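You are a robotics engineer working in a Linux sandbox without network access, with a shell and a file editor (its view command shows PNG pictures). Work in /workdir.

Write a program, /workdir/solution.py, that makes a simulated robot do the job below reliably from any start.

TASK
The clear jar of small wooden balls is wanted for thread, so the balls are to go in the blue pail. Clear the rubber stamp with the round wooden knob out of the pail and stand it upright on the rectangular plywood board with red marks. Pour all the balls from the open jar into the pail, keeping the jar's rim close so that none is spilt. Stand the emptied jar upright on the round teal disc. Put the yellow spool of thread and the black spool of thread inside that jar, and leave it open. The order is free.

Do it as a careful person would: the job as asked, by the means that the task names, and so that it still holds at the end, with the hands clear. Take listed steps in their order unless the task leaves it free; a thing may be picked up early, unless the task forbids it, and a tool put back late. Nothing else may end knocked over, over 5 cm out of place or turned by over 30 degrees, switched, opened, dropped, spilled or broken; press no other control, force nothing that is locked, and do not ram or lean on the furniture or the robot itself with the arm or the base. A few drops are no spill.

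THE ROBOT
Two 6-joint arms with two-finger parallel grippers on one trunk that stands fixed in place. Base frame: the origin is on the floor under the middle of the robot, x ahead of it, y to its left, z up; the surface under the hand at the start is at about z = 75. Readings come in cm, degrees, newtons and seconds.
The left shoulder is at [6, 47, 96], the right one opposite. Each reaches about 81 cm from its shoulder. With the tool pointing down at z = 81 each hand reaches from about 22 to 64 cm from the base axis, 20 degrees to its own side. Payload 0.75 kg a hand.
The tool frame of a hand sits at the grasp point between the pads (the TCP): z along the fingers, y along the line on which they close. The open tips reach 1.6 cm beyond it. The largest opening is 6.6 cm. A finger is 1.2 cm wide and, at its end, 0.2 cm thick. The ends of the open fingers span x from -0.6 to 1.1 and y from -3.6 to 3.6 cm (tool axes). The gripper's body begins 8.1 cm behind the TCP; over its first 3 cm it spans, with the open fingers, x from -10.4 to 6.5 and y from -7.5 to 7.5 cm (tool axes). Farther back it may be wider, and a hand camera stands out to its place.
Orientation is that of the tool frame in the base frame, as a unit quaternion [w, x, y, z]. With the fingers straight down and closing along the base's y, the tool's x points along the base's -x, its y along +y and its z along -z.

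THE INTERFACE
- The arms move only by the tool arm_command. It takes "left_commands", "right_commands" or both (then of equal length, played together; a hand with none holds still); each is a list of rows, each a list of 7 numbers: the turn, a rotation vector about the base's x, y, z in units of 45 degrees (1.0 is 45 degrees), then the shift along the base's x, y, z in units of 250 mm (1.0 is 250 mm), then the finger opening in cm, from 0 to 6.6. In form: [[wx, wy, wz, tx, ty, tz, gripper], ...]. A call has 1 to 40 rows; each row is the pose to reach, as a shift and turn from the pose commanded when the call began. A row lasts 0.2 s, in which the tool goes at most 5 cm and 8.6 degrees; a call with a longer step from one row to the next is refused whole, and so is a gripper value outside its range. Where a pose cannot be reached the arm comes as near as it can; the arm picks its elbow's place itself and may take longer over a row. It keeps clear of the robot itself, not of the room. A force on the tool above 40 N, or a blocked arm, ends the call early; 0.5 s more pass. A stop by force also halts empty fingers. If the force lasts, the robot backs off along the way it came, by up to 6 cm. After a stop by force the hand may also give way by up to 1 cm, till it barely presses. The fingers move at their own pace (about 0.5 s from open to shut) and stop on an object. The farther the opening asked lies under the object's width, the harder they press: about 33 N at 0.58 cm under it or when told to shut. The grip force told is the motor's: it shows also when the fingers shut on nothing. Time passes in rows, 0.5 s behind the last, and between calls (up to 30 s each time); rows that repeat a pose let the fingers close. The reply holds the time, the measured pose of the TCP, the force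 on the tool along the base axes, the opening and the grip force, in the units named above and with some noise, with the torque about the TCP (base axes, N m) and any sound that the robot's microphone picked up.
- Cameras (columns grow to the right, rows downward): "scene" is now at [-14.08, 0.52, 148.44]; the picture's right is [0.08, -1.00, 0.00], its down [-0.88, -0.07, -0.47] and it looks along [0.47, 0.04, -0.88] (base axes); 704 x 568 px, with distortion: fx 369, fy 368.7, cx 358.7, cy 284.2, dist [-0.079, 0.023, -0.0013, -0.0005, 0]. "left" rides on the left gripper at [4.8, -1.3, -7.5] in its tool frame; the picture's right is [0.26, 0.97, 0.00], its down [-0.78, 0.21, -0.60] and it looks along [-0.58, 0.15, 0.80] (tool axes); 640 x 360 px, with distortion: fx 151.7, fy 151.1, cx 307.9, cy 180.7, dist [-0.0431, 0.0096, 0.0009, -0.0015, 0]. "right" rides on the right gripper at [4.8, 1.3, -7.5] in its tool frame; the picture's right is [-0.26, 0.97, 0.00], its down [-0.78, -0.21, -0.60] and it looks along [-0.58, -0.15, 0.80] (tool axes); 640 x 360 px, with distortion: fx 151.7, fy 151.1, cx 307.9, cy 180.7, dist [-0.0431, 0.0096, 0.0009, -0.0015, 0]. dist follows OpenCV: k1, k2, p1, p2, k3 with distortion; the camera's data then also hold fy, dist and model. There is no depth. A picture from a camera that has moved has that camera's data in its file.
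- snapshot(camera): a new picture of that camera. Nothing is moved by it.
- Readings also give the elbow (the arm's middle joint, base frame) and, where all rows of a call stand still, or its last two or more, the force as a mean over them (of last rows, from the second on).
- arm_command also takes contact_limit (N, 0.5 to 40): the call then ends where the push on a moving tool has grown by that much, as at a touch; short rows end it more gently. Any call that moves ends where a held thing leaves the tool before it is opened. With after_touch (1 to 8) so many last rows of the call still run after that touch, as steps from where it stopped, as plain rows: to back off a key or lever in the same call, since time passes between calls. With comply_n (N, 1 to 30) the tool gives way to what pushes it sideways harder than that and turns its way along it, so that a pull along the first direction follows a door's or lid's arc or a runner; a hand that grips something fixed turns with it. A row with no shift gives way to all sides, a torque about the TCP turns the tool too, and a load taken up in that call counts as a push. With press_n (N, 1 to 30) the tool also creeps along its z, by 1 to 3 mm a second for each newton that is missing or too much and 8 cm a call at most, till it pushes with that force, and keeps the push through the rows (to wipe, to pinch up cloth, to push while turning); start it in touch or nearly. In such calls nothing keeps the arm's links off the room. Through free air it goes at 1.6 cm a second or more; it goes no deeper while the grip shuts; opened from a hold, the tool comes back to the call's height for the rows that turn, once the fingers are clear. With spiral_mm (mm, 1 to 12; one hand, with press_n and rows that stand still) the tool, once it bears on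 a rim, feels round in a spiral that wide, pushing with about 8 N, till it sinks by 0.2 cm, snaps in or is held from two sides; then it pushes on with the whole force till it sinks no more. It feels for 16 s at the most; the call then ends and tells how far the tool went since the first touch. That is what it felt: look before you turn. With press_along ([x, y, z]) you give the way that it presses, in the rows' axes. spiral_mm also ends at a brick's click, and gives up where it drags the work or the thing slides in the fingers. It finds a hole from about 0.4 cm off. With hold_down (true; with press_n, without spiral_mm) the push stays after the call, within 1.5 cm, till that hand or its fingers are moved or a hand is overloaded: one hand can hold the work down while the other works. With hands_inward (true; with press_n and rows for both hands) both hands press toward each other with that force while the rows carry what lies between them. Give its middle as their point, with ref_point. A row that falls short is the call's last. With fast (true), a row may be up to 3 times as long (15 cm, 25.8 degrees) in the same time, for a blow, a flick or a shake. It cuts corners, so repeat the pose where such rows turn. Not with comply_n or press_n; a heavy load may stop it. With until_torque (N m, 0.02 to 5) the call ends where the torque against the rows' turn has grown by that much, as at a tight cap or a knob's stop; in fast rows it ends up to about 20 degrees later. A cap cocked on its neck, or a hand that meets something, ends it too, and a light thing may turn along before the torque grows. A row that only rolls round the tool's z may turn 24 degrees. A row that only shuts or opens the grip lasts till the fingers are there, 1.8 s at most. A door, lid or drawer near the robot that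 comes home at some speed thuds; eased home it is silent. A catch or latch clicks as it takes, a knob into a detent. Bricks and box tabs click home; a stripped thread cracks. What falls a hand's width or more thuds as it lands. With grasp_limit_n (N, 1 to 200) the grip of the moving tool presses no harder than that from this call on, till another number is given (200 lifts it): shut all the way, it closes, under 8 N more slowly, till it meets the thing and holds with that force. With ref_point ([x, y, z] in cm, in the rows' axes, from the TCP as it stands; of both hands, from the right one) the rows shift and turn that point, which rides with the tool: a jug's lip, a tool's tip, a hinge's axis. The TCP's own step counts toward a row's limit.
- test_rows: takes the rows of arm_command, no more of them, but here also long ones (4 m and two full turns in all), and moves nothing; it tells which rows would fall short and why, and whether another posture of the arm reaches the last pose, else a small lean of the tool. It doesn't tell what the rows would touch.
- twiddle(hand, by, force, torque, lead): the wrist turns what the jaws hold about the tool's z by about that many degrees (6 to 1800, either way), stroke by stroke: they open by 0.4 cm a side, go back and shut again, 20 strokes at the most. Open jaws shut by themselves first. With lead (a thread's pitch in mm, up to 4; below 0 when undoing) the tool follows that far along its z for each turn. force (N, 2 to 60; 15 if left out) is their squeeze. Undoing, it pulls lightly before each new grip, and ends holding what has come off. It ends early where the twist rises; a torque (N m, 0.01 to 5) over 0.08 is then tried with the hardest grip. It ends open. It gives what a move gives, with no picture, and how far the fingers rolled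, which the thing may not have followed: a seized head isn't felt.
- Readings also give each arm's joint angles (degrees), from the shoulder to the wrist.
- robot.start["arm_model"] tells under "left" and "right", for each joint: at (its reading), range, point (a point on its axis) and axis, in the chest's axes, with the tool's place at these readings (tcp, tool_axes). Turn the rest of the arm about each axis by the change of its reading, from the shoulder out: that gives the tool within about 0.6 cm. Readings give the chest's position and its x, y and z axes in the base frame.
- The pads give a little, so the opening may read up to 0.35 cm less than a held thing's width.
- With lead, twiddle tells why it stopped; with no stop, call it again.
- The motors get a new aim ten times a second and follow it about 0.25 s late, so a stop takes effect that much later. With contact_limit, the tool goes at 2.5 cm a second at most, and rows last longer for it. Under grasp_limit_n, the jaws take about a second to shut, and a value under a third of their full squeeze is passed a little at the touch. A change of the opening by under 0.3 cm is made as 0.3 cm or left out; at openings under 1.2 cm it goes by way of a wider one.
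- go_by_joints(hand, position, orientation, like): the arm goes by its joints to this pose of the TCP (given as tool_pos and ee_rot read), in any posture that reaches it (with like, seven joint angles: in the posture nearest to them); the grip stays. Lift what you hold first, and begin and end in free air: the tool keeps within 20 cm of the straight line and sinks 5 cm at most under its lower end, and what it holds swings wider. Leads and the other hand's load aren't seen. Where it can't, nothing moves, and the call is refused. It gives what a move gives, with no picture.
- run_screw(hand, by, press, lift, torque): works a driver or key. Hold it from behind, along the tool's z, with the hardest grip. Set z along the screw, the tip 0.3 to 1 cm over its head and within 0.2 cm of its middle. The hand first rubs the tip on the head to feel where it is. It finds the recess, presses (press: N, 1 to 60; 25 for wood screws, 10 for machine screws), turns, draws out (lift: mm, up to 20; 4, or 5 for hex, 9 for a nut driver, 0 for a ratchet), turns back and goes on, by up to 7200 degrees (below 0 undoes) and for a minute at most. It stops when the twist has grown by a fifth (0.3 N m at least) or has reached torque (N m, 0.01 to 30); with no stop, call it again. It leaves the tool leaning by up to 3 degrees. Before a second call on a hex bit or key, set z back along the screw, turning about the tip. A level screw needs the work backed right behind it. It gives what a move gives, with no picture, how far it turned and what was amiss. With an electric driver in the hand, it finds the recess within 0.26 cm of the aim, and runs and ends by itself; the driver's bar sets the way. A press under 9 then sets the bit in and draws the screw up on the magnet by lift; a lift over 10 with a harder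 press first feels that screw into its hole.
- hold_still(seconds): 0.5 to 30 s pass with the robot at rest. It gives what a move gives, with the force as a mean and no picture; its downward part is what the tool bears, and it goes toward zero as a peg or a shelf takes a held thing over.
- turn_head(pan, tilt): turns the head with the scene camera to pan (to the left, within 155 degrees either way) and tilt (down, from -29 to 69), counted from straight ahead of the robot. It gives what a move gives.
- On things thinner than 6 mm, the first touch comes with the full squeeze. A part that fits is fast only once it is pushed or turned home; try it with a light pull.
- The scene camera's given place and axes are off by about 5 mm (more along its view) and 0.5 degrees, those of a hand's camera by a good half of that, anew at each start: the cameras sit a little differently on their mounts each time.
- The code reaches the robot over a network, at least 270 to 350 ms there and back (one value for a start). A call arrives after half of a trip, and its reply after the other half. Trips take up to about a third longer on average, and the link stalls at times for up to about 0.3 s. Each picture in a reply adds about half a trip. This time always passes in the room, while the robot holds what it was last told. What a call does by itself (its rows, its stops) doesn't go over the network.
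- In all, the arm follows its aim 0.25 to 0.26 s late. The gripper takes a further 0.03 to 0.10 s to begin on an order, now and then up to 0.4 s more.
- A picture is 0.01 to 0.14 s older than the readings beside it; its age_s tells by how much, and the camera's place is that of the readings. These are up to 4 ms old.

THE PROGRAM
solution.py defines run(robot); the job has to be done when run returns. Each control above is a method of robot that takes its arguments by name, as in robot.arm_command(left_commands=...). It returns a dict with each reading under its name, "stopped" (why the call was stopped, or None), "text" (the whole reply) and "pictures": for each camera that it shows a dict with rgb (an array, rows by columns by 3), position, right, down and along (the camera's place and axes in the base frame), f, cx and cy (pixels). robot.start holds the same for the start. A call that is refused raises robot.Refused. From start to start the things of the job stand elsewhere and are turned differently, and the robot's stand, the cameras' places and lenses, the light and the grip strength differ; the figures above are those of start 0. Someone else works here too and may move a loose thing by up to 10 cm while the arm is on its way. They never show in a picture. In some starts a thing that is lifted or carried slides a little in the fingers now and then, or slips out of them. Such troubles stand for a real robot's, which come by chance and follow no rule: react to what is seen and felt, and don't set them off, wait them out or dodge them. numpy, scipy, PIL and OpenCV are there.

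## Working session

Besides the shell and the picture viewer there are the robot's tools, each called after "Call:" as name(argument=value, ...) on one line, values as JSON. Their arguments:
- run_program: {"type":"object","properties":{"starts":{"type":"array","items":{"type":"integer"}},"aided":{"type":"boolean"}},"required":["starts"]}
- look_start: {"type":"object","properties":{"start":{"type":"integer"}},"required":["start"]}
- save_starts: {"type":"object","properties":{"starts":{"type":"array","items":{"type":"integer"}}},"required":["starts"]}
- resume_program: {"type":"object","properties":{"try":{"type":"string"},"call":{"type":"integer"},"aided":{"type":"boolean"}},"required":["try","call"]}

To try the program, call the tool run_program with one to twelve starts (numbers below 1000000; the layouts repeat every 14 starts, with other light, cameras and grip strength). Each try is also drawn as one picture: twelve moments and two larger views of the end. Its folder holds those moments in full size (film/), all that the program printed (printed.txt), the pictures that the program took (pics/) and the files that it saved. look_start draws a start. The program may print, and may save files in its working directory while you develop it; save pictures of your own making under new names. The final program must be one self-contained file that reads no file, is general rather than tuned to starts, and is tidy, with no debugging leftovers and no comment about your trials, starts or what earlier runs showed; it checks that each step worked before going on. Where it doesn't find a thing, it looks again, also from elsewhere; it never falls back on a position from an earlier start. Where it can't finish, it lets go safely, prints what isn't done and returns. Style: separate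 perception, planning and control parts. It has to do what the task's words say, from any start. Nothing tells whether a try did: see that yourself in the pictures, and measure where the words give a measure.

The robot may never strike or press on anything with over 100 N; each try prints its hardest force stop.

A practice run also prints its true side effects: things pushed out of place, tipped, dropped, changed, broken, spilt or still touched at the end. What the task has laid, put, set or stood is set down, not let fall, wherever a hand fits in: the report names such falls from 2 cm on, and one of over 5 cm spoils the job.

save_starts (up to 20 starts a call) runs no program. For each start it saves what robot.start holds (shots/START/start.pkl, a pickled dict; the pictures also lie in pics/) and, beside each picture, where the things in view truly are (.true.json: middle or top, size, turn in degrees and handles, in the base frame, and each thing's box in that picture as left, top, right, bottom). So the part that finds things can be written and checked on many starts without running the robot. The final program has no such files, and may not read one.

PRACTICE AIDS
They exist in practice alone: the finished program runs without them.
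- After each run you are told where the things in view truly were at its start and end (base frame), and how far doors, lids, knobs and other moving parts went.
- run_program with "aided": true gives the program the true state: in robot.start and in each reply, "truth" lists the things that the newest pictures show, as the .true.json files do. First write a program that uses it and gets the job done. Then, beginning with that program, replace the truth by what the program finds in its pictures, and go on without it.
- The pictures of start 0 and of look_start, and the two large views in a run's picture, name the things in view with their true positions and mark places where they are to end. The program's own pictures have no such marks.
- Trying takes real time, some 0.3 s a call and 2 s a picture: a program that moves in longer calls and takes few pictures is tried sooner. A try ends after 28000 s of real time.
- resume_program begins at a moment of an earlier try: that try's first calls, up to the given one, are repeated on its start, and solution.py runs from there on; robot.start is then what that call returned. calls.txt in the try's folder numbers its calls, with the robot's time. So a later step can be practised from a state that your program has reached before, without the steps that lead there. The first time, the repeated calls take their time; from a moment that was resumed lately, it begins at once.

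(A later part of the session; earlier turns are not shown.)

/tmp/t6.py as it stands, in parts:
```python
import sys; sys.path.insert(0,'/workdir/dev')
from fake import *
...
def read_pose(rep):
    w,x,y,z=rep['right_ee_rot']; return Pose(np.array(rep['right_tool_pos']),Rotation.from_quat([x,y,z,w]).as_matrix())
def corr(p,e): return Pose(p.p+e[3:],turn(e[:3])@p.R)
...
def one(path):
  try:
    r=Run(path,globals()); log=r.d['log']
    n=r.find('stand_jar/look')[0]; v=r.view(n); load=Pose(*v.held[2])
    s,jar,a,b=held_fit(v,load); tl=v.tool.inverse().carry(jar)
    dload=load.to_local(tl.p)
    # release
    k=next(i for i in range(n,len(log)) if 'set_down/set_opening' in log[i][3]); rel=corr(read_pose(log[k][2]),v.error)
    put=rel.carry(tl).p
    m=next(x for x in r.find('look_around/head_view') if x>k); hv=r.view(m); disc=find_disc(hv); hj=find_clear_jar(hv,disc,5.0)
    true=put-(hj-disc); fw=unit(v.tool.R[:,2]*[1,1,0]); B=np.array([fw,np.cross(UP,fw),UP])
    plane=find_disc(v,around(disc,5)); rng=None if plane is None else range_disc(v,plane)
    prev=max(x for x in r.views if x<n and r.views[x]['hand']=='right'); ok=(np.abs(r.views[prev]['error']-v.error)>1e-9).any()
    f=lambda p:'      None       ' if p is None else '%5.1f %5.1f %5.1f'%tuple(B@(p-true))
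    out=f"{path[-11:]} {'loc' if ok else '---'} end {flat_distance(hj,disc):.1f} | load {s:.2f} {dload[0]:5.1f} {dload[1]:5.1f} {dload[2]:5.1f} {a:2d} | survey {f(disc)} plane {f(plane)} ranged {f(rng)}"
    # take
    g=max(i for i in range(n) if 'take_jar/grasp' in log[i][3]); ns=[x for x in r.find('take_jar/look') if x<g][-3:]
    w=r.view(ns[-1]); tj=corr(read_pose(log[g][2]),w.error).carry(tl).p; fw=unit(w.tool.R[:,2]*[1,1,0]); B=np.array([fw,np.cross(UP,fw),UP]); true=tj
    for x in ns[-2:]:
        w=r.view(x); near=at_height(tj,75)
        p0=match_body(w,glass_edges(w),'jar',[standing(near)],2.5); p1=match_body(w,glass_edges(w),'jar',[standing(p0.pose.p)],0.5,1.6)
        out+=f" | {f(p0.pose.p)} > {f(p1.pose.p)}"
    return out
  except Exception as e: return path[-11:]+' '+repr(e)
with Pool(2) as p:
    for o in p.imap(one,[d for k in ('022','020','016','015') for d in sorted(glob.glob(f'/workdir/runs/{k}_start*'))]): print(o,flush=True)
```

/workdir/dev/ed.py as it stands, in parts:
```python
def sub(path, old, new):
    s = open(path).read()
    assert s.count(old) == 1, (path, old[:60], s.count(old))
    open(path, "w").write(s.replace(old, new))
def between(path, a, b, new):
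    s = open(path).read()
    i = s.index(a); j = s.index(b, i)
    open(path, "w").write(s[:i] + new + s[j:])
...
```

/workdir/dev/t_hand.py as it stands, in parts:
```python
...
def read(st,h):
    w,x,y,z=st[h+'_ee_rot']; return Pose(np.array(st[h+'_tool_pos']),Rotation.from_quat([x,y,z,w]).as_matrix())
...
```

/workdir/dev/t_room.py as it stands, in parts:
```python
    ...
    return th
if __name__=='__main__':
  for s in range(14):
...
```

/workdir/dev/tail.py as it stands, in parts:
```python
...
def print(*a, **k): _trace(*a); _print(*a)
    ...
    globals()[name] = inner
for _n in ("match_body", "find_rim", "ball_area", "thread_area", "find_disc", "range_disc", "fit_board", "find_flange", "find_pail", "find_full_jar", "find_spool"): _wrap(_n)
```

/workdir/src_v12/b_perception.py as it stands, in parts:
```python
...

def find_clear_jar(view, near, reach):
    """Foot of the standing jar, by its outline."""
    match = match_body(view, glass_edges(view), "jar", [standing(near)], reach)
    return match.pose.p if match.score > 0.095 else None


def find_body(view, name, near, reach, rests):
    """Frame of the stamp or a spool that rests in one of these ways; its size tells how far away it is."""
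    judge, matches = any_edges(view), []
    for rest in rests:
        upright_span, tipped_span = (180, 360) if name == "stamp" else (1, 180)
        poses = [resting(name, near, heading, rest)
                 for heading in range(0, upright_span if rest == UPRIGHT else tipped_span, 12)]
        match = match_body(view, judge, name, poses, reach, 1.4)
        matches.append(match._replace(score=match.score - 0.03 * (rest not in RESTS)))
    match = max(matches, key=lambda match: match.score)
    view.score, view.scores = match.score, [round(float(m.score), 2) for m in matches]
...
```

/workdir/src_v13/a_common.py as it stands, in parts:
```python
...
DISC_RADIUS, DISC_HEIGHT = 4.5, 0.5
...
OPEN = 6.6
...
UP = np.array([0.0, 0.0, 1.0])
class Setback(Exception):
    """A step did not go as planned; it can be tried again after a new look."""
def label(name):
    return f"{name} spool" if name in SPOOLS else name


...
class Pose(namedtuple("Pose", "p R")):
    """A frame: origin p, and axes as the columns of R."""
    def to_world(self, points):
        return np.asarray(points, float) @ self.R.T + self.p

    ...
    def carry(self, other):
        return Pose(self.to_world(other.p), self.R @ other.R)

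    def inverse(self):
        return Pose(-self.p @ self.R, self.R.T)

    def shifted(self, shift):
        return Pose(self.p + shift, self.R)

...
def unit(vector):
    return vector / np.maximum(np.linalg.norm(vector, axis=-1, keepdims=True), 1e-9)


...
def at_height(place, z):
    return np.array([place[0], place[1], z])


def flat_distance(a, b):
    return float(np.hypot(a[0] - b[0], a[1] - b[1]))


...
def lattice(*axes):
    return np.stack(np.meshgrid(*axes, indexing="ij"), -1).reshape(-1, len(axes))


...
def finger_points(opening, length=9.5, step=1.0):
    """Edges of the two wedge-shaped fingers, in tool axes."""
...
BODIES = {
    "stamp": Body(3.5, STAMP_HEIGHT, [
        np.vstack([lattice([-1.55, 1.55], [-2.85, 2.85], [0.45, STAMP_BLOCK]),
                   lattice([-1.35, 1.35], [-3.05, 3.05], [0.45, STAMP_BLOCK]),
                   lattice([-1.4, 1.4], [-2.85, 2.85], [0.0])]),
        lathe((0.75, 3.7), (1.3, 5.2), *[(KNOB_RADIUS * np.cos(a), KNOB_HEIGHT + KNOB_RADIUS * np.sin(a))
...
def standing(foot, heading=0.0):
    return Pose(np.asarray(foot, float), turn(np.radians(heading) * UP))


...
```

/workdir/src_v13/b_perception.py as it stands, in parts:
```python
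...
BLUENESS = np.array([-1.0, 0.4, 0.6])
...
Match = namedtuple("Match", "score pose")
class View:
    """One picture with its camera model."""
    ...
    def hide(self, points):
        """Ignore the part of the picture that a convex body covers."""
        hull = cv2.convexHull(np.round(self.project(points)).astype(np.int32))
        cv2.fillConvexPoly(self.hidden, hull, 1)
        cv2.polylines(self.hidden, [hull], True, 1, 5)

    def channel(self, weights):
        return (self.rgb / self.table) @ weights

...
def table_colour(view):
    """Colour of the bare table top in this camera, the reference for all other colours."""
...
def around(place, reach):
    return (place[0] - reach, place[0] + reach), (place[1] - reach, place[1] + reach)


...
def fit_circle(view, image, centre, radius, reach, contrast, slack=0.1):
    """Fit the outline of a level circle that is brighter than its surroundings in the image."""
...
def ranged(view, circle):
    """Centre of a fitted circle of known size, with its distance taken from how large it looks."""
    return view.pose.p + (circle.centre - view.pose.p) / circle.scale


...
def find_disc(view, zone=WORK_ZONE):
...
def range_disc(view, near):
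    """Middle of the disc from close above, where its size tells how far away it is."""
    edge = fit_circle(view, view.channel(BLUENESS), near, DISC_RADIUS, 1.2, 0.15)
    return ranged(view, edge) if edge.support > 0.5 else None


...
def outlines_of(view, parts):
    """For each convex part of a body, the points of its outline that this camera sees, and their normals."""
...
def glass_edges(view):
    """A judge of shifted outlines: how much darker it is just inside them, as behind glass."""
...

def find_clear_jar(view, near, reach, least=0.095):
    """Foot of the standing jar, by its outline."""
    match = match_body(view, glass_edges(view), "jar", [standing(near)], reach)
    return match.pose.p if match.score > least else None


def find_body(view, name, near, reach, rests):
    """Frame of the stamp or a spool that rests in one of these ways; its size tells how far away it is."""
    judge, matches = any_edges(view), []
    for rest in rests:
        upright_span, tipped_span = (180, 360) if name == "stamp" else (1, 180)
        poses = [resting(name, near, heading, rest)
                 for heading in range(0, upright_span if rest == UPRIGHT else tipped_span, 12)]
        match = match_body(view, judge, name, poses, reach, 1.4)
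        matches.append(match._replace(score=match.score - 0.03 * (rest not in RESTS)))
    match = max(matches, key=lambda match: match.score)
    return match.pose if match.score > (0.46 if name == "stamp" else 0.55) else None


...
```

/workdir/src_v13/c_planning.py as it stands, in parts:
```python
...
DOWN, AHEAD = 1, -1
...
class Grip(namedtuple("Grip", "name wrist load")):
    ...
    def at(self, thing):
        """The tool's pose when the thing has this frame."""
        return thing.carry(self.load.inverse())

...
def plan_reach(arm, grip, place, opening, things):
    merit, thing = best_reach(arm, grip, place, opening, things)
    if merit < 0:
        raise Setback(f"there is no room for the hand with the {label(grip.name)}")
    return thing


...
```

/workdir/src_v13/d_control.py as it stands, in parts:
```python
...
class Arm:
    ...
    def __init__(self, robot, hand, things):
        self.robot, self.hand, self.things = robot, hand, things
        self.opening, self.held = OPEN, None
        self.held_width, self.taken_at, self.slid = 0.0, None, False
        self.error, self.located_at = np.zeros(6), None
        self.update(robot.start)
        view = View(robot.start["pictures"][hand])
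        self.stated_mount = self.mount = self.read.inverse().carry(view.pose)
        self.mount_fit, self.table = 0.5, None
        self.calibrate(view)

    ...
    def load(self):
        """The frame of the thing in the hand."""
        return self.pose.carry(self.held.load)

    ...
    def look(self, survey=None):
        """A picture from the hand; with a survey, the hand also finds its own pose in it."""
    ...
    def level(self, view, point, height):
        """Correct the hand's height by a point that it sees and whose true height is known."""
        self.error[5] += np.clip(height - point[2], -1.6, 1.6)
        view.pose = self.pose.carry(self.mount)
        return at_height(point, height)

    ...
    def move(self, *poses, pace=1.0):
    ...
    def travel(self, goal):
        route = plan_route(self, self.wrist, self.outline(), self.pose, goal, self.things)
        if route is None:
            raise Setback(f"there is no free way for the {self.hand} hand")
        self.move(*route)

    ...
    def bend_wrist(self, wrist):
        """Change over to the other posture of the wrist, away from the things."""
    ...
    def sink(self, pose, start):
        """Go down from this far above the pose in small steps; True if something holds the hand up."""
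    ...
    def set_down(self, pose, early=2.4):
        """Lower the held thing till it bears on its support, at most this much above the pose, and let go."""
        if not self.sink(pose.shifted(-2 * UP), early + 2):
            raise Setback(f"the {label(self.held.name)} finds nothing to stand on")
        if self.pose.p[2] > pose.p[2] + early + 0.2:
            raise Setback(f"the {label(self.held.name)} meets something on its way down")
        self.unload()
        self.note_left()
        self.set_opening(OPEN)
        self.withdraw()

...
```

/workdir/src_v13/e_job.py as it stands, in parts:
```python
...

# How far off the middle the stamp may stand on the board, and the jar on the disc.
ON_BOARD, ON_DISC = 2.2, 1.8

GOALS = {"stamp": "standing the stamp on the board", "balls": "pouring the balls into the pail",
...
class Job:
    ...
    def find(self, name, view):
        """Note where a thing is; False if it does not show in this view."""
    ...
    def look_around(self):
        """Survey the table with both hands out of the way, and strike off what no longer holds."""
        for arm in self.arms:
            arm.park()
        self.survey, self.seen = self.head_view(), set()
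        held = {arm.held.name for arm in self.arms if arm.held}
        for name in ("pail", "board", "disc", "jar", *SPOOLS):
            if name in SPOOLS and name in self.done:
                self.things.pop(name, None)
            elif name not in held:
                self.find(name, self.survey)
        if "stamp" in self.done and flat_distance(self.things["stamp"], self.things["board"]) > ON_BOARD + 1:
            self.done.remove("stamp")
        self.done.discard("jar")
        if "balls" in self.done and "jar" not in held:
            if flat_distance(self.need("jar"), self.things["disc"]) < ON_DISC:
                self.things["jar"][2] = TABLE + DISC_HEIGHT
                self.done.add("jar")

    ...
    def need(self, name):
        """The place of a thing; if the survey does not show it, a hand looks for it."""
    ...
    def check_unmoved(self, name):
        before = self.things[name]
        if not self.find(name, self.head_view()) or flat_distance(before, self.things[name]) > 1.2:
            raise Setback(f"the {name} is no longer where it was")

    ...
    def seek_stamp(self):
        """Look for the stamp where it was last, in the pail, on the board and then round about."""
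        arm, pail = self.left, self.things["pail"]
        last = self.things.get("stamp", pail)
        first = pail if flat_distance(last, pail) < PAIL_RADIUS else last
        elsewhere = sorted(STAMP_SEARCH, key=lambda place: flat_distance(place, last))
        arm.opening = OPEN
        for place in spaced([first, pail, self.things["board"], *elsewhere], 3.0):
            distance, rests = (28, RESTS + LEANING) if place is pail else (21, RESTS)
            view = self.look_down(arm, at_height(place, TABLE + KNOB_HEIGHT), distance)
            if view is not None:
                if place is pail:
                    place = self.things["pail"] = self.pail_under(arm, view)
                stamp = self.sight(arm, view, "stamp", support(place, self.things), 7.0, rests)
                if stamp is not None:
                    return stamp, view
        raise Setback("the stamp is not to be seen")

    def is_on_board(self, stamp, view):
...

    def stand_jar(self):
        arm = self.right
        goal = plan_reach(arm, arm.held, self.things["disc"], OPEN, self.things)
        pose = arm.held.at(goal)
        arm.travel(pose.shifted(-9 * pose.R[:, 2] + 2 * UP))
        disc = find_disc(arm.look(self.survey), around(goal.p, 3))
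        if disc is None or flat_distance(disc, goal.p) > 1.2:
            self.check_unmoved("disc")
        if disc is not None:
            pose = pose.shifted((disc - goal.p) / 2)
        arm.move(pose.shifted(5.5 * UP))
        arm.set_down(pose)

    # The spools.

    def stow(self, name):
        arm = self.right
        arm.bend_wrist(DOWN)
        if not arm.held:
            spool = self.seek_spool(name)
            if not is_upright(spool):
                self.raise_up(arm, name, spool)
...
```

```bash
cd /workdir && cat > /tmp/e3.py <<'EOF'
import sys,re; sys.path.insert(0,'/workdir/dev')
from ed import *
sub(P,'''def find_clear_jar(view, near, reach, least=0.095):''','''def find_clear_jar(view, near, reach):''')
sub(P,'''match.score > least else None
''','''match.score > 0.095 else None


def range_jar(view, jar, reach, rise):
    """Frame of the jar from close beside it, where its size tells how far away it is."""
    judge = glass_edges(view)
    for wide, high, step in ((reach, rise, 0.25), (0.3, 0.3, 0.075)):
        points, normals = outlines_of(view, [jar.to_world(part) for part in BODIES["jar"].parts])[0]
        shifts = lattice(*[np.arange(-extent, extent + 1e-6, step) for extent in (wide, wide, high)])
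        scores = np.nan_to_num(judge(points, normals, shifts))
        jar = jar.shifted(shifts[scores.argmax()])
    return jar if scores.max() > 0.105 else None
''')
sub(P,'''    """Middle of the disc from close above, where its size tells how far away it is."""
    edge = fit_circle(view, view.channel(BLUENESS), near, DISC_RADIUS, 1.2, 0.15)
    return ranged(view, edge) if edge.support > 0.5 else None''','''    """Middle of the disc from close by, where its size tells how far away it is."""
    edge = fit_circle(view, view.channel(BLUENESS), near, DISC_RADIUS, 1.2, 0.15)
    return ranged(view, edge) if edge.support > 0.4 else None''')
sub(E,'''        arm.opening = OPEN
        arm.bend_wrist(AHEAD)
        arm.travel(grip.at(jar).shifted(10 * back + 3 * UP))
        for reach, survey, distance in ((3.0, self.survey, 7.0), (1.2, None, 3.8), (0.8, None, 2.6)):
            foot = find_clear_jar(arm.look(survey), jar.p, reach, least=0.08)
            if foot is None:
                raise Setback("the jar is no longer where it was")
            jar = Pose(foot, jar.R)
''','''        arm.opening = OPEN
        if arm.wrist == DOWN:
            arm.look(self.survey)  # From above, the hand finds its pose more surely than from the side.
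        arm.bend_wrist(AHEAD)
        arm.travel(grip.at(jar).shifted(10 * back + 3 * UP))
        for reach, survey, distance in ((3.0, self.survey, 7.0), (1.25, None, 3.8), (0.75, None, 2.6)):
            view = arm.look(survey)
            jar = range_jar(view, jar, reach, 0.75)
            if jar is None:
                raise Setback("the jar is no longer where it was")
            jar = Pose(arm.level(view, jar.p, foot[2]), jar.R)
''')
between(E,'    def stand_jar(self):','    # The spools.','''    def stand_jar(self):
        """Set the jar down by a picture that shows both the disc and how the jar sits in the fingers."""
        arm = self.right
        goal = plan_reach(arm, arm.held, self.things["disc"], OPEN, self.things)
        pose = arm.held.at(goal)
        arm.travel(pose.shifted(UP - 11 * pose.R[:, 2]))
        view = arm.look(self.survey)
        jar = range_jar(view, arm.load(), 2.0, 1.5)
        if jar is not None:
            arm.held = arm.held._replace(load=arm.pose.inverse().carry(jar))
        disc = find_disc(view, around(goal.p, 4))
        disc = None if disc is None else range_disc(view, disc)
        if disc is None or flat_distance(disc, goal.p) > 1.2:
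            self.check_unmoved("disc")
        if disc is not None:
            goal = Pose(arm.level(view, disc, goal.p[2]), goal.R)
        arm.move(arm.held.at(goal).shifted(5.5 * UP))
        arm.set_down(arm.held.at(goal))

''')
sub(E,'''            if flat_distance(self.need("jar"), self.things["disc"]) < ON_DISC:
''','''            allowed = ON_DISC if self.setbacks["jar"] < 5 else STILL_ON_DISC
            if flat_distance(self.need("jar"), self.things["disc"]) < allowed:
''')
sub(E,'''# How far off the middle the stamp may stand on the board, and the jar on the disc.
ON_BOARD, ON_DISC = 2.2, 1.8
''','''# How far off the middle the stamp may stand on the board, and the jar on the disc; a jar that
# cannot be taken again is left where it still stands firmly.
ON_BOARD, ON_DISC, STILL_ON_DISC = 2.2, 1.8, 3.2
''')
sub(D,'''        if not self.sink(pose.shifted(-2 * UP), early + 2):
            raise Setback(f"the {label(self.held.name)} finds nothing to stand on")
''','''        self.slid = True  # The support may push the thing up between the fingers; that is no cause to stop.
        self.sink(pose.shifted(-3.5 * UP), early + 3.5)
''')
EOF
python3 /tmp/e3.py; sed -i 's/"match_body", "find_rim"/"match_body", "range_jar", "find_rim"/' dev/tail.py; dev/build.sh; sed -n '/def sink/,/def put_back/p' src/d_control.py
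cat > /tmp/t11.py <<'EOF'
exec(open('/tmp/t6.py').read().split('def one')[0])
src=open('/workdir/src/b_perception.py').read(); i=src.index('def range_jar'); exec(src[i:src.index('def find_body')].replace('return jar if scores.max() > 0.105 else None','return Match(scores.max(),jar)'))
def one(path):
  try:
    r=Run(path,globals()); log=r.d['log']; outs=[]
    for n in r.find('stand_jar/look'):
        v=r.view(n); load=Pose(*v.held[2]); tl=v.tool.inverse().carry(range_jar(v,v.tool.carry(load),2.0,1.5).pose)
        g=max(i for i in range(n) if 'take_jar/grasp' in log[i][3]); ns=[x for x in r.find('take_jar/look') if x<g][-3:]
        w=r.view(ns[-1]); true=corr(read_pose(log[g][2]),w.error).carry(tl).p; fw=unit(w.tool.R[:,2]*[1,1,0]); B=np.array([fw,np.cross(UP,fw),UP])
        f=lambda p:'%4.1f %4.1f %4.1f'%tuple(B@(p-true))
        near=at_height(true,75)+[1,-1,0]; out=path[-11:]
        for x,reach in zip(ns,(3.0,1.25,.75)):
            w=r.view(x); p1=range_jar(w,standing(near),reach,.75); near=p1.pose.p
            out+=f" | {p1.score:.2f} {f(p1.pose.p)}"
        s=View(r.d['start']['pictures']['right'])
        for side in (1,-1):
            finger=finger_points(6.6,length=7.0); finger=np.vstack([finger[finger[:,1]*side>0],lattice([-4.0],side*(3.3+np.array([0.4,7.0])),[-8.0])]); s.hide(read_pose(r.d['start']).to_world(finger))
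        outs.append(out+f" table {w.table} {table_colour(s)}")
    return '\n'.join(outs)
  except Exception as e: return path[-11:]+' '+repr(e)
if __name__=='__main__':
  with Pool(2) as p:
    for o in p.imap(one,[d for k in ('022','020','016') for d in sorted(glob.glob(f'/workdir/runs/{k}_start*'))]): print(o,flush=True)
EOF
timeout 500 python3 /tmp/t11.py
```

```text
1798 solution.py
    def sink(self, pose, start):
        """Go down from this far above the pose in small steps; True if something holds the hand up."""
        self.settle(pose.shifted((start + 1.8) * UP), 0.5)
        self.move(pose.shifted(start * UP), pace=0.5)
        behind = 0.0
        while self.upward_force < FIRM and behind < (STALL if self.upward_force > BEARING else 2 * STALL):
            height = self.pose.p[2]
            if height < pose.p[2] + 0.1:
                return False
            step = min(0.35, height - pose.p[2])
            self.move(Pose(at_height(pose.p, height - step), pose.R))
            behind = max(behind + step - 1.3 * (height - self.pose.p[2]), 0.0)
        return True

    def unload(self):
        """Stop pressing down, so that the hand does not drop or scrape when it lets go."""
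        for _ in range(3):
            self.move(self.pose.shifted(0.4 * UP))
            if self.upward_force < 2 * BEARING:
                return

    def set_down(self, pose, early=2.4):
        """Lower the held thing till it bears on its support, at most this much above the pose, and let go."""
        self.slid = True  # The support may push the thing up between the fingers; that is no cause to stop.
        self.sink(pose.shifted(-3.5 * UP), early + 3.5)
        if self.pose.p[2] > pose.p[2] + early + 0.2:
            raise Setback(f"the {label(self.held.name)} meets something on its way down")
        self.unload()
        self.note_left()
        self.set_opening(OPEN)
        self.withdraw()

    def put_back(self):
022_start61 | 0.14  0.3  0.1 -0.4 | 0.17 -0.3  0.1 -0.2 | 0.17  0.1 -0.1 -0.2 table [146.80469 115.80469  96.     ] [123.11719  96.40039  78.58203]
022_start61 | 0.16  0.3  0.2 -0.5 | 0.18  0.2  0.1 -0.4 | 0.17  0.1  0.1 -0.3 table [146.80469 115.80469  96.     ] [123.11719  96.40039  78.58203]

022_start64 | 0.16  0.1 -0.1 -0.4 | 0.18  0.0  0.0 -0.3 | 0.17  0.0  0.2 -0.2 table [125.27051  101.899414  83.23535 ] [137.29492  108.822266  86.97803 ]
022_start64 | 0.13  0.5 -0.6  0.0 | 0.15  0.1 -0.1 -0.0 | 0.14 -0.0  0.2 -0.0 table [125.27051  101.899414  83.23535 ] [137.29492  108.822266  86.97803 ]
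020_start45 | 0.15  0.1 -0.0 -0.2 | 0.17  0.0  0.0 -0.2 | 0.17 -0.1  0.1 -0.1 table [102.       81.35254  69.24609] [114.1875   89.27832  72.19141]
020_start47 | 0.17  1.0  0.1 -0.5 | 0.19  0.9  0.1 -0.3 | 0.17  0.8  0.1 -0.3 table [159.06787 127.44629 106.94336] [163.25    132.44922 110.8125 ]
020_start48 | 0.16  0.2 -0.4 -0.6 | 0.19  0.2 -0.1 -0.4 | 0.17  0.1  0.1 -0.3 table [110.015625  92.612305  79.26416 ] [129.125   107.46875  89.78125]
020_start49 | 0.16 -0.3  0.1 -1.3 | 0.17  0.4 -0.1 -0.3 | 0.18  0.1 -0.0 -0.1 table [143.00293 115.93994  97.33008] [114.77637   91.65039   74.197754]
020_start50 | 0.17  0.3  0.1 -0.2 | 0.17  0.2  0.1 -0.1 | 0.16  0.1  0.1  0.0 table [142.7539  126.4834  105.96875] [141.11719 123.99707 103.77588]
020_start51 | 0.15  0.3 -0.2  0.0 | 0.19  0.3 -0.1 -0.1 | 0.18  0.3 -0.2 -0.1 table [123.3125   101.71094   87.728516] [127.47266 100.14258  81.03125]
020_start52 | 0.16  0.7  0.2 -0.7 | 0.19  0.4  0.2 -0.3 | 0.18  0.3  0.2 -0.1 table [149.30176  115.8418    92.523926] [129.38037   98.84473   76.643555]
020_start53 | 0.14  0.1  0.8 -0.4 | 0.15  0.2  0.6 -0.2 | 0.16  0.0  0.7 -0.1 table [114.12012  92.       74.04639] [115.851074  88.06006   69.36035 ]
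020_start54 | 0.16  0.1 -0.0 -0.5 | 0.18  0.1  0.1 -0.3 | 0.18 -0.0  0.0 -0.2 table [136.15625 109.37305  89.80664] [120.398926  94.87891   75.24512 ]
020_start55 | 0.16  0.4 -0.3 -0.4 | 0.16  0.5 -0.1 -0.4 | 0.17  0.1 -0.0 -0.1 table [153.23535  123.984375 100.11914 ] [137.125   107.15332  84.23828]
020_start56 | 0.17  0.0 -0.1 -0.3 | 0.16  0.2 -0.2 -0.3 | 0.17 -0.0 -0.1 -0.3 table [135.00879 107.98193  87.64453] [140.55078  108.106445  84.46875 ]
020_start57 | 0.14  0.0  0.0 -0.2 | 0.18  0.1  0.2 -0.3 | 0.17 -0.1  0.1 -0.2 table [128.03125  102.078125  82.52832 ] [122.36572   97.39502   78.274414]
016_start34 | 0.17  0.0 -0.1 -0.6 | 0.18  0.3  0.0 -0.5 | 0.16 -0.0  0.1 -0.3 table [158.9961   125.759766 100.228516] [165.08643 126.20117  94.85156]

016_start36 | 0.17 -0.1 -0.0 -0.2 | 0.16 -0.4  0.1 -0.1 | 0.16 -0.4  0.0 -0.1 table [147.40625 118.08887  91.625  ] [155.17188  122.53613   93.822266]
016_start37 | 0.16  0.8  0.1 -0.6 | 0.19  0.5  0.1 -0.4 | 0.18  0.4  0.0 -0.4 table [117.791016  95.73242   81.850586] [115.        89.8125    72.268555]
016_start38 | 0.16  0.2  0.2 -0.4 | 0.17  0.3  0.1 -0.4 | 0.18  0.0  0.2 -0.2 table [125.78125 102.09375  87.21875] [132.28906 106.40625  88.61133]
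016_start39 | 0.16  0.0  0.2 -0.4 | 0.15  0.1 -0.1 -0.3 | 0.15 -0.0  0.0 -0.1 table [128.71094 107.07031  89.24219] [127.180664 102.26172   84.48633 ]
016_start40 | 0.17  0.6 -0.1 -0.4 | 0.17  0.4 -0.0 -0.1 | 0.17  0.3  0.0 -0.0 table [125.53906  101.103516  83.64453 ] [113.947266  89.87109   71.453125]
016_start41 | 0.16  0.3 -0.1 -0.3 | 0.17  0.2  0.1 -0.2 | 0.18 -0.0  0.2 -0.1 table [149.31836 114.52734  93.12305] [134.68555 101.90234  80.62891]
016_start42 | 0.17  0.4  0.1 -0.3 | 0.16  0.4 -0.1 -0.6 | 0.17  0.3 -0.1 -0.5 table [121.75      96.853516  78.45703 ] [118.84766   92.859375  72.375   ]
016_start43 | 0.12 -0.8 -0.3  0.3 | 0.14 -0.4  0.1 -0.3 | 0.14 -0.2  0.2 -0.0 table [124.99219 100.97266  86.90625] [117.353516  93.024414  76.20801 ]
016_start44 | 0.18  0.3  0.1 -0.5 | 0.18  0.3  0.1 -0.4 | 0.18  0.1  0.2 -0.2 table [115.13281  94.32422  84.55078] [113.13867  92.375    81.9375 ]
016_start46 | 0.16  1.0  0.1 -0.0 | 0.15  0.8  0.3 -0.0 | 0.15  0.7  0.3 -0.0 table [113.123535  89.92627   73.69043 ] [130.4375  104.47656  85.57031]
```

Call:
run_program(starts=[64,62,53,48,47,50,43,46,44,61,39,36])

```text
start 64: the program ran to its end; ended at 275 s after 153 calls; force stops 0; side effects: none; picture: runs/023_start64/film.png
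truly, at the start (base frame, cm): price stamp middle [42.0, 7.0, 79.3], turned -90.0 degrees; plywood offcut middle [43.9, 35.1, 75.3], turned 100.0 degrees; craft ball jar middle [49.3, -29.3, 79.0], turned 57.0 degrees; slop pail middle [42.0, 7.0, 83.5], turned -90.0 degrees; teal wooden round middle [46.3, -10.5, 75.2], turned 165.0 degrees; thread spool middle [38.6, -24.5, 77.1], turned 2.0 degrees; thread spool middle [37.5, -7.1, 77.1], turned -54.0 degrees; craft ball jar lid middle [40.0, -33.0, 75.6], turned -90.0 degrees
truly, at the end (base frame, cm): price stamp middle [43.1, 34.7, 79.5], turned -60.0 degrees; plywood offcut middle [43.7, 35.2, 75.3], turned 101.0 degrees; craft ball jar middle [45.8, -10.5, 79.5], turned 102.0 degrees; slop pail middle [41.9, 7.2, 83.5], turned -90.0 degrees; teal wooden round middle [46.3, -10.5, 75.3], turned 165.0 degrees; thread spool middle [45.6, -10.4, 78.0], turned 16.0 degrees; thread spool middle [46.0, -10.1, 82.3], turned -17.0 degrees; craft ball jar lid middle [40.0, -33.0, 75.6], turned -90.0 degrees; battery box lid middle [57.3, 50.5, 76.9], turned to -0.0 degrees (shut 0.0, open 150.0); fairy light battery box middle [57.5, 49.7, 75.9], turned -90.0 degrees
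truly, parts that move: battery box lid turns from 0 (shut) to 150 (open) degrees: -0 at the start, -0 to -0 on the way, -0 at the end; decoupage glue bottle flip lid turns from 0 (shut) to 165 (open) degrees: -0 at the start, -0 to -0 on the way, -0 at the end; brown paint bottle flip lid turns from 0 (shut) to 165 (open) degrees: -0 at the start, -0 to -0 on the way, -0 at the end
The job is done.
calls 153 real 460 s cpu 32 s

start 62: the program ran to its end; ended at 254 s after 145 calls; force stops 0; side effects: none; picture: runs/023_start62/film.png
truly, at the start (base frame, cm): price stamp middle [36.0, 17.5, 79.3], turned -94.0 degrees; plywood offcut middle [35.7, 35.8, 75.3], turned -173.0 degrees; craft ball jar middle [49.1, -22.6, 79.0], turned -131.0 degrees; slop pail middle [36.0, 17.5, 83.5], turned -94.0 degrees; teal wooden round middle [44.4, -10.2, 75.2], turned -164.0 degrees; thread spool middle [30.4, -10.5, 77.1], turned -176.0 degrees; thread spool middle [38.3, -23.2, 77.1], turned -80.0 degrees
truly, at the end (base frame, cm): price stamp middle [35.9, 35.8, 79.5], turned -81.0 degrees; plywood offcut middle [35.7, 35.8, 75.3], turned -174.0 degrees; craft ball jar middle [44.5, -10.2, 79.5], turned -165.0 degrees; slop pail middle [36.0, 17.6, 83.5], turned -94.0 degrees; teal wooden round middle [44.4, -10.2, 75.3], turned -164.0 degrees; thread spool middle [44.0, -10.4, 78.0], turned 172.0 degrees; thread spool middle [44.5, -10.2, 82.3], turned -73.0 degrees; craft ball jar lid middle [40.0, -33.0, 75.6], turned -90.0 degrees; battery box lid middle [57.3, 50.5, 76.9], turned to -0.0 degrees (shut 0.0, open 150.0); fairy light battery box middle [57.5, 49.7, 75.9], turned -90.0 degrees
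truly, parts that move: battery box lid turns from 0 (shut) to 150 (open) degrees: -0 at the start, -0 to -0 on the way, -0 at the end; fairy light switch slides from 0 (shut) to 6 (open) mm: 0 at the start, 0 to 0 on the way, 0 at the end; decoupage glue bottle flip lid turns from 0 (shut) to 165 (open) degrees: -0 at the start, -0 to -0 on the way, -0 at the end; brown paint bottle flip lid turns from 0 (shut) to 165 (open) degrees: -0 at the start, -0 to -0 on the way, -0 at the end
The job is done.
calls 145 real 424 s cpu 31 s

start 53: the program ran to its end; ended at 279 s after 152 calls; force stops 0; side effects: none; picture: runs/023_start53/film.png
truly, at the start (base frame, cm): price stamp middle [47.0, 12.0, 79.3], turned -90.0 degrees; plywood offcut middle [51.1, 41.6, 75.3], turned 86.0 degrees; craft ball jar middle [50.9, -19.8, 79.0], turned 106.0 degrees; slop pail middle [47.0, 12.0, 83.5], turned -90.0 degrees; teal wooden round middle [47.8, -4.8, 75.2], turned 173.0 degrees; thread spool middle [35.2, -10.0, 77.1], turned 11.0 degrees; thread spool middle [44.0, -17.7, 77.1], turned -132.0 degrees
truly, at the end (base frame, cm): price stamp middle [51.5, 41.7, 79.5], turned -107.0 degrees; plywood offcut middle [51.1, 41.6, 75.3], turned 86.0 degrees; craft ball jar middle [48.7, -4.6, 79.5], turned 125.0 degrees; slop pail middle [46.8, 12.2, 83.5], turned -90.0 degrees; teal wooden round middle [47.8, -4.8, 75.3], turned 173.0 degrees; thread spool middle [48.9, -4.2, 78.0], turned 1.0 degrees; thread spool middle [48.8, -4.3, 82.3], turned -103.0 degrees; craft ball jar lid middle [45.0, -28.0, 75.6], turned -90.0 degrees
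truly, parts that move: battery box lid turns from 0 (shut) to 150 (open) degrees: -0 at the start, -0 to -0 on the way, -0 at the end; fairy light switch slides from 0 (shut) to 6 (open) mm: 0 at the start, 0 to 0 on the way, 0 at the end; decoupage glue bottle flip lid turns from 0 (shut) to 165 (open) degrees: -0 at the start, -0 to -0 on the way, -0 at the end; brown paint bottle flip lid turns from 0 (shut) to 165 (open) degrees: -0 at the start, -0 to -0 on the way, -0 at the end
Setback: the black spool is no longer where it was.
The job is done.
calls 152 real 448 s cpu 35 s

start 48: the program ran to its end; ended at 290 s after 171 calls; force stops 0; side effects: none; picture: runs/023_start48/film.png
truly, at the start (base frame, cm): price stamp middle [36.0, 17.5, 79.3], turned -94.0 degrees; plywood offcut middle [35.7, 35.8, 75.3], turned -174.0 degrees; craft ball jar middle [49.1, -22.6, 79.0], turned -131.0 degrees; slop pail middle [36.0, 17.5, 83.5], turned -94.0 degrees; teal wooden round middle [44.4, -10.2, 75.2], turned -164.0 degrees; thread spool middle [30.4, -10.5, 77.1], turned -176.0 degrees; thread spool middle [38.3, -23.2, 77.1], turned -80.0 degrees
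truly, at the end (base frame, cm): price stamp middle [36.4, 35.9, 79.5], turned -78.0 degrees; plywood offcut middle [35.7, 35.7, 75.3], turned -174.0 degrees; craft ball jar middle [45.1, -10.7, 79.5], turned -105.0 degrees; slop pail middle [36.0, 17.6, 83.5], turned -94.0 degrees; teal wooden round middle [44.4, -10.2, 75.3], turned -164.0 degrees; thread spool middle [45.9, -10.4, 78.0], turned 171.0 degrees; thread spool middle [45.1, -10.8, 82.3], turned -75.0 degrees; craft ball jar lid middle [40.0, -33.0, 75.6], turned -90.0 degrees; battery box lid middle [57.3, 50.5, 76.9], turned to -0.0 degrees (shut 0.0, open 150.0); fairy light battery box middle [57.5, 49.7, 75.9], turned -90.0 degrees
truly, parts that move: battery box lid turns from 0 (shut) to 150 (open) degrees: -0 at the start, -0 to -0 on the way, -0 at the end; fairy light switch slides from 0 (shut) to 6 (open) mm: 0 at the start, 0 to 0 on the way, 0 at the end; decoupage glue bottle flip lid turns from 0 (shut) to 165 (open) degrees: -0 at the start, -0 to -0 on the way, -0 at the end; brown paint bottle flip lid turns from 0 (shut) to 165 (open) degrees: -0 at the start, -0 to -0 on the way, -0 at the end
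Setback: the jar slipped out of the fingers.
The job is done.
calls 171 real 472 s cpu 32 s

start 47: the program ran to its end; ended at 307 s after 173 calls; force stops 0; side effects: none; picture: runs/023_start47/film.png
truly, at the start (base frame, cm): price stamp middle [40.6, 7.9, 79.3], turned 88.0 degrees; plywood offcut middle [46.5, 35.1, 75.3], turned -88.0 degrees; craft ball jar middle [54.6, -21.9, 79.0], turned -44.0 degrees; slop pail middle [40.6, 7.9, 83.5], turned 88.0 degrees; teal wooden round middle [50.9, -10.2, 75.2], turned -27.0 degrees; thread spool middle [39.8, -6.6, 77.1], turned -150.0 degrees; thread spool middle [35.3, -17.9, 77.1], turned 76.0 degrees
truly, at the end (base frame, cm): price stamp middle [46.3, 35.0, 79.5], turned 120.0 degrees; plywood offcut middle [46.5, 35.1, 75.3], turned -88.0 degrees; craft ball jar middle [51.9, -9.3, 79.5], turned 26.0 degrees; slop pail middle [40.5, 8.1, 83.5], turned 89.0 degrees; teal wooden round middle [50.9, -10.2, 75.3], turned -27.0 degrees; thread spool middle [52.7, -8.5, 78.0], turned 168.0 degrees; thread spool middle [52.3, -9.0, 82.3], turned 70.0 degrees; craft ball jar lid middle [45.0, -28.0, 75.6], turned -90.0 degrees
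truly, parts that move: battery box lid turns from 0 (shut) to 150 (open) degrees: -0 at the start, -0 to -0 on the way, -0 at the end; decoupage glue bottle flip lid turns from 0 (shut) to 165 (open) degrees: -0 at the start, -0 to -0 on the way, -0 at the end; brown paint bottle flip lid turns from 0 (shut) to 165 (open) degrees: -0 at the start, -0 to -0 on the way, -0 at the end
Setback: the stamp slipped out of the fingers.
Setback: the jar slipped out of the fingers.
The job is done.
calls 173 real 485 s cpu 41 s

start 50: the program ran to its end; ended at 271 s after 162 calls; force stops 0; side effects: none; picture: runs/023_start50/film.png
truly, at the start (base frame, cm): price stamp middle [42.0, 7.0, 79.3], turned -90.0 degrees; plywood offcut middle [43.9, 35.1, 75.3], turned 101.0 degrees; craft ball jar middle [49.3, -29.3, 79.0], turned 57.0 degrees; slop pail middle [42.0, 7.0, 83.5], turned -90.0 degrees; teal wooden round middle [46.3, -10.5, 75.2], turned 165.0 degrees; thread spool middle [38.6, -24.5, 77.1], turned 2.0 degrees; thread spool middle [37.5, -7.1, 77.1], turned -54.0 degrees
truly, at the end (base frame, cm): price stamp middle [43.2, 35.6, 79.5], turned -59.0 degrees; plywood offcut middle [43.5, 35.7, 75.3], turned 101.0 degrees; craft ball jar middle [46.4, -10.6, 79.5], turned 95.0 degrees; slop pail middle [41.9, 7.3, 83.5], turned -90.0 degrees; teal wooden round middle [46.3, -10.5, 75.3], turned 165.0 degrees; thread spool middle [46.2, -10.6, 78.0], turned 9.0 degrees; thread spool middle [46.8, -10.3, 82.3], turned -87.0 degrees; craft ball jar lid middle [40.0, -33.0, 75.6], turned -90.0 degrees; battery box lid middle [57.3, 50.5, 76.9], turned to -0.0 degrees (shut 0.0, open 150.0); fairy light battery box middle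 [57.5, 49.7, 75.9], turned -90.0 degrees
truly, parts that move: battery box lid turns from 0 (shut) to 150 (open) degrees: -0 at the start, -0 to -0 on the way, -0 at the end; decoupage glue bottle flip lid turns from 0 (shut) to 165 (open) degrees: -0 at the start, -0 to -0 on the way, -0 at the end; brown paint bottle flip lid turns from 0 (shut) to 165 (open) degrees: -0 at the start, -0 to -0 on the way, -0 at the end
The job is done.
calls 162 real 455 s cpu 29 s

start 43: the program ran to its end; ended at 309 s after 133 calls; force stops 0; side effects: none; picture: runs/023_start43/film.png
truly, at the start (base frame, cm): price stamp middle [41.7, 8.9, 79.3], turned 4.0 degrees; plywood offcut middle [43.2, 33.9, 75.3], turned 38.0 degrees; craft ball jar middle [54.5, -20.1, 79.0], turned -83.0 degrees; slop pail middle [41.7, 8.9, 83.5], turned 4.0 degrees; teal wooden round middle [45.5, -8.3, 75.2], turned -1.0 degrees; thread spool middle [37.4, -8.0, 77.1], turned -150.0 degrees; thread spool middle [41.5, -21.0, 77.1], turned 27.0 degrees
truly, at the end (base frame, cm): price stamp middle [42.3, 33.4, 79.5], turned 29.0 degrees; plywood offcut middle [43.1, 33.8, 75.3], turned 38.0 degrees; craft ball jar middle [48.2, -7.2, 79.5], turned -44.0 degrees; slop pail middle [41.7, 8.9, 83.5], turned 4.0 degrees; teal wooden round middle [45.5, -8.3, 75.3], turned 0.0 degrees; thread spool middle [37.4, -8.0, 77.1], turned -150.0 degrees; thread spool middle [41.5, -21.0, 77.1], turned 27.0 degrees; craft ball jar lid middle [45.0, -28.0, 75.6], turned -90.0 degrees; white marker cap middle [63.2, -31.3, 75.8], turned 2.0 degrees; white paint marker middle [63.0, -25.9, 75.7], turned 2.0 degrees; sunflower jar sign middle [74.6, -44.0, 75.6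], turned -90.0 degrees; decoupage glue bottle flip lid middle [75.4, -21.0, 84.2], turned to -0.0 degrees (shut 0.0, open 165.0); decoupage glue bottle cap middle [75.5, -21.0, 83.2], turned -82.0 degrees
truly, parts that move: battery box lid turns from 0 (shut) to 150 (open) degrees: -0 at the start, -0 to -0 on the way, -0 at the end; decoupage glue bottle flip lid turns from 0 (shut) to 165 (open) degrees: -0 at the start, -0 to -0 on the way, -0 at the end; brown paint bottle flip lid turns from 0 (shut) to 165 (open) degrees: -0 at the start, -0 to -0 on the way, -0 at the end
Setback: the jar is no longer where it was.
Setback: the jar is no longer where it was.
Setback: the jar is no longer where it was.
Setback: the jar is no longer where it was.
Setback: the jar is no longer where it was.
Setback: the jar is no longer where it was.
Setback: the jar is no longer where it was.
Setback: the jar is no longer where it was.
Setback: the jar is no longer where it was.
Setback: the jar is no longer where it was.
Not done: standing the jar on the disc; putting the yellow spool in the jar; putting the black spool in the jar.
calls 133 real 457 s cpu 41 s

start 46: the program ran to its end; ended at 260 s after 152 calls; force stops 0; side effects: none; picture: runs/023_start46/film.png
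truly, at the start (base frame, cm): price stamp middle [39.2, 17.2, 79.3], turned -85.0 degrees; plywood offcut middle [35.0, 40.4, 75.3], turned 52.0 degrees; craft ball jar middle [48.4, -17.0, 79.0], turned 175.0 degrees; slop pail middle [39.2, 17.2, 83.5], turned -85.0 degrees; teal wooden round middle [43.2, -6.6, 75.2], turned 88.0 degrees; thread spool middle [30.9, -10.1, 77.1], turned -15.0 degrees; thread spool middle [40.8, -18.5, 77.1], turned 53.0 degrees
truly, at the end (base frame, cm): price stamp middle [34.8, 40.5, 79.5], turned -56.0 degrees; plywood offcut middle [35.0, 40.4, 75.3], turned 52.0 degrees; craft ball jar middle [43.4, -7.1, 79.5], turned 118.0 degrees; slop pail middle [39.2, 17.2, 83.5], turned -85.0 degrees; teal wooden round middle [43.2, -6.6, 75.3], turned 88.0 degrees; thread spool middle [43.6, -7.2, 78.0], turned -14.0 degrees; thread spool middle [43.1, -7.1, 82.3], turned 58.0 degrees; craft ball jar lid middle [40.0, -28.0, 75.6], turned -90.0 degrees; battery box lid middle [57.3, 55.5, 76.9], turned to -0.0 degrees (shut 0.0, open 150.0); fairy light battery box middle [57.5, 54.7, 75.9], turned -90.0 degrees
truly, parts that move: battery box lid turns from 0 (shut) to 150 (open) degrees: -0 at the start, -0 to -0 on the way, -0 at the end; decoupage glue bottle flip lid turns from 0 (shut) to 165 (open) degrees: -0 at the start, -0 to -0 on the way, -0 at the end; brown paint bottle flip lid turns from 0 (shut) to 165 (open) degrees: -0 at the start, -0 to -0 on the way, -0 at the end
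The job is done.
calls 152 real 447 s cpu 31 s

start 44: the program ran to its end; ended at 260 s after 150 calls; force stops 0; side effects: none; picture: runs/023_start44/film.png
truly, at the start (base frame, cm): price stamp middle [36.5, 9.1, 79.3], turned -74.0 degrees; plywood offcut middle [45.9, 34.3, 75.3], turned 127.0 degrees; craft ball jar middle [48.3, -33.0, 79.0], turned -158.0 degrees; slop pail middle [36.5, 9.1, 83.5], turned -74.0 degrees; teal wooden round middle [33.9, -10.7, 75.2], turned 93.0 degrees; thread spool middle [37.8, -22.3, 77.1], turned 25.0 degrees; thread spool middle [49.8, -24.1, 77.1], turned 43.0 degrees; craft ball jar lid middle [40.0, -33.0, 75.6], turned -90.0 degrees
truly, at the end (base frame, cm): price stamp middle [46.7, 33.7, 79.5], turned -40.0 degrees; plywood offcut middle [45.9, 34.4, 75.3], turned 127.0 degrees; craft ball jar middle [34.8, -10.4, 79.5], turned -109.0 degrees; slop pail middle [36.4, 9.3, 83.5], turned -74.0 degrees; teal wooden round middle [33.9, -10.7, 75.3], turned 93.0 degrees; thread spool middle [34.8, -10.5, 78.0], turned 40.0 degrees; thread spool middle [34.9, -10.4, 82.3], turned 38.0 degrees; craft ball jar lid middle [40.0, -33.0, 75.6], turned -90.0 degrees; fairy light switch middle [57.2, 46.6, 77.0], slid to 0.0 (shut 0.0, open 0.6); battery box lid middle [57.3, 50.5, 76.9], turned to -0.0 degrees (shut 0.0, open 150.0); fairy light battery box middle [57.5, 49.7, 75.9], turned -90.0 degrees
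truly, parts that move: battery box lid turns from 0 (shut) to 150 (open) degrees: -0 at the start, -0 to -0 on the way, -0 at the end; fairy light switch slides from 0 (shut) to 6 (open) mm: 0 at the start, 0 to 0 on the way, 0 at the end; decoupage glue bottle flip lid turns from 0 (shut) to 165 (open) degrees: -0 at the start, -0 to -0 on the way, -0 at the end; brown paint bottle flip lid turns from 0 (shut) to 165 (open) degrees: -0 at the start, -0 to -0 on the way, -0 at the end
The job is done.
calls 150 real 450 s cpu 31 s

start 61: the program ran to its end; ended at 260 s after 144 calls; force stops 0; side effects: none; picture: runs/023_start61/film.png
truly, at the start (base frame, cm): price stamp middle [40.6, 7.9, 79.3], turned 88.0 degrees; plywood offcut middle [46.5, 35.1, 75.3], turned -88.0 degrees; craft ball jar middle [54.6, -21.9, 79.0], turned -44.0 degrees; slop pail middle [40.6, 7.9, 83.5], turned 88.0 degrees; teal wooden round middle [50.9, -10.2, 75.2], turned -27.0 degrees; thread spool middle [39.8, -6.6, 77.1], turned -150.0 degrees; thread spool middle [35.3, -17.9, 77.1], turned 76.0 degrees; craft ball jar lid middle [45.0, -28.0, 75.6], turned -90.0 degrees
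truly, at the end (base frame, cm): price stamp middle [46.5, 35.1, 79.5], turned 120.0 degrees; plywood offcut middle [46.6, 35.1, 75.3], turned -88.0 degrees; craft ball jar middle [50.7, -10.0, 79.5], turned 24.0 degrees; slop pail middle [40.5, 8.0, 83.5], turned 88.0 degrees; teal wooden round middle [50.9, -10.2, 75.3], turned -27.0 degrees; thread spool middle [51.7, -9.4, 78.0], turned 156.0 degrees; thread spool middle [51.0, -9.9, 82.3], turned 70.0 degrees; craft ball jar lid middle [45.0, -28.0, 75.6], turned -90.0 degrees
truly, parts that move: battery box lid turns from 0 (shut) to 150 (open) degrees: -0 at the start, -0 to -0 on the way, -0 at the end; decoupage glue bottle flip lid turns from 0 (shut) to 165 (open) degrees: -0 at the start, -0 to -0 on the way, -0 at the end
The job is done.
calls 144 real 445 s cpu 31 s

start 39: the program ran to its end; ended at 316 s after 181 calls; force stops 0; side effects: none; picture: runs/023_start39/film.png
truly, at the start (base frame, cm): price stamp middle [47.0, 12.0, 79.3], turned -90.0 degrees; plywood offcut middle [51.1, 41.6, 75.3], turned 86.0 degrees; craft ball jar middle [50.9, -19.8, 79.0], turned 106.0 degrees; slop pail middle [47.0, 12.0, 83.5], turned -90.0 degrees; teal wooden round middle [47.8, -4.8, 75.2], turned 173.0 degrees; thread spool middle [35.2, -10.0, 77.1], turned 11.0 degrees; thread spool middle [44.0, -17.7, 77.1], turned -132.0 degrees
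truly, at the end (base frame, cm): price stamp middle [50.5, 41.4, 79.5], turned -57.0 degrees; plywood offcut middle [50.8, 41.6, 75.3], turned 85.0 degrees; craft ball jar middle [47.7, -4.4, 79.5], turned 146.0 degrees; slop pail middle [47.0, 12.0, 83.5], turned -90.0 degrees; teal wooden round middle [47.8, -4.8, 75.3], turned 173.0 degrees; thread spool middle [48.0, -4.0, 78.0], turned 1.0 degrees; thread spool middle [47.6, -4.3, 82.3], turned -124.0 degrees; craft ball jar lid middle [45.0, -28.0, 75.6], turned -90.0 degrees
truly, parts that move: battery box lid turns from 0 (shut) to 150 (open) degrees: -0 at the start, -0 to -0 on the way, -0 at the end; decoupage glue bottle flip lid turns from 0 (shut) to 165 (open) degrees: -0 at the start, -0 to -0 on the way, -0 at the end; brown paint bottle flip lid turns from 0 (shut) to 165 (open) degrees: -0 at the start, -0 to -0 on the way, -0 at the end
The job is done.
calls 181 real 516 s cpu 32 s

start 36: the program ran to its end; ended at 278 s after 157 calls; force stops 0; side effects: none; picture: runs/023_start36/film.png
truly, at the start (base frame, cm): price stamp middle [42.0, 7.0, 79.3], turned -90.0 degrees; plywood offcut middle [43.9, 35.1, 75.3], turned 101.0 degrees; craft ball jar middle [49.3, -29.3, 79.0], turned 57.0 degrees; slop pail middle [42.0, 7.0, 83.5], turned -90.0 degrees; teal wooden round middle [46.3, -10.5, 75.2], turned 165.0 degrees; thread spool middle [38.6, -24.5, 77.1], turned 2.0 degrees; thread spool middle [37.5, -7.1, 77.1], turned -54.0 degrees
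truly, at the end (base frame, cm): price stamp middle [43.2, 34.3, 79.5], turned -61.0 degrees; plywood offcut middle [43.9, 35.1, 75.3], turned 101.0 degrees; craft ball jar middle [46.3, -10.4, 79.5], turned 96.0 degrees; slop pail middle [42.0, 7.1, 83.5], turned -90.0 degrees; teal wooden round middle [46.3, -10.5, 75.3], turned 165.0 degrees; thread spool middle [46.6, -10.2, 78.0], turned 7.0 degrees; thread spool middle [46.2, -10.3, 82.3], turned -65.0 degrees; craft ball jar lid middle [40.0, -33.0, 75.6], turned -90.0 degrees; battery box lid middle [57.3, 50.5, 76.9], turned to -0.0 degrees (shut 0.0, open 150.0); fairy light battery box middle [57.5, 49.7, 75.9], turned -90.0 degrees
truly, parts that move: battery box lid turns from 0 (shut) to 150 (open) degrees: -0 at the start, -0 to -0 on the way, -0 at the end; decoupage glue bottle flip lid turns from 0 (shut) to 165 (open) degrees: -0 at the start, -0 to -0 on the way, -0 at the end; brown paint bottle flip lid turns from 0 (shut) to 165 (open) degrees: -0 at the start, -0 to -0 on the way, -0 at the end
Setback: the black spool is no longer where it was.
The job is done.
calls 157 real 442 s cpu 36 s
```

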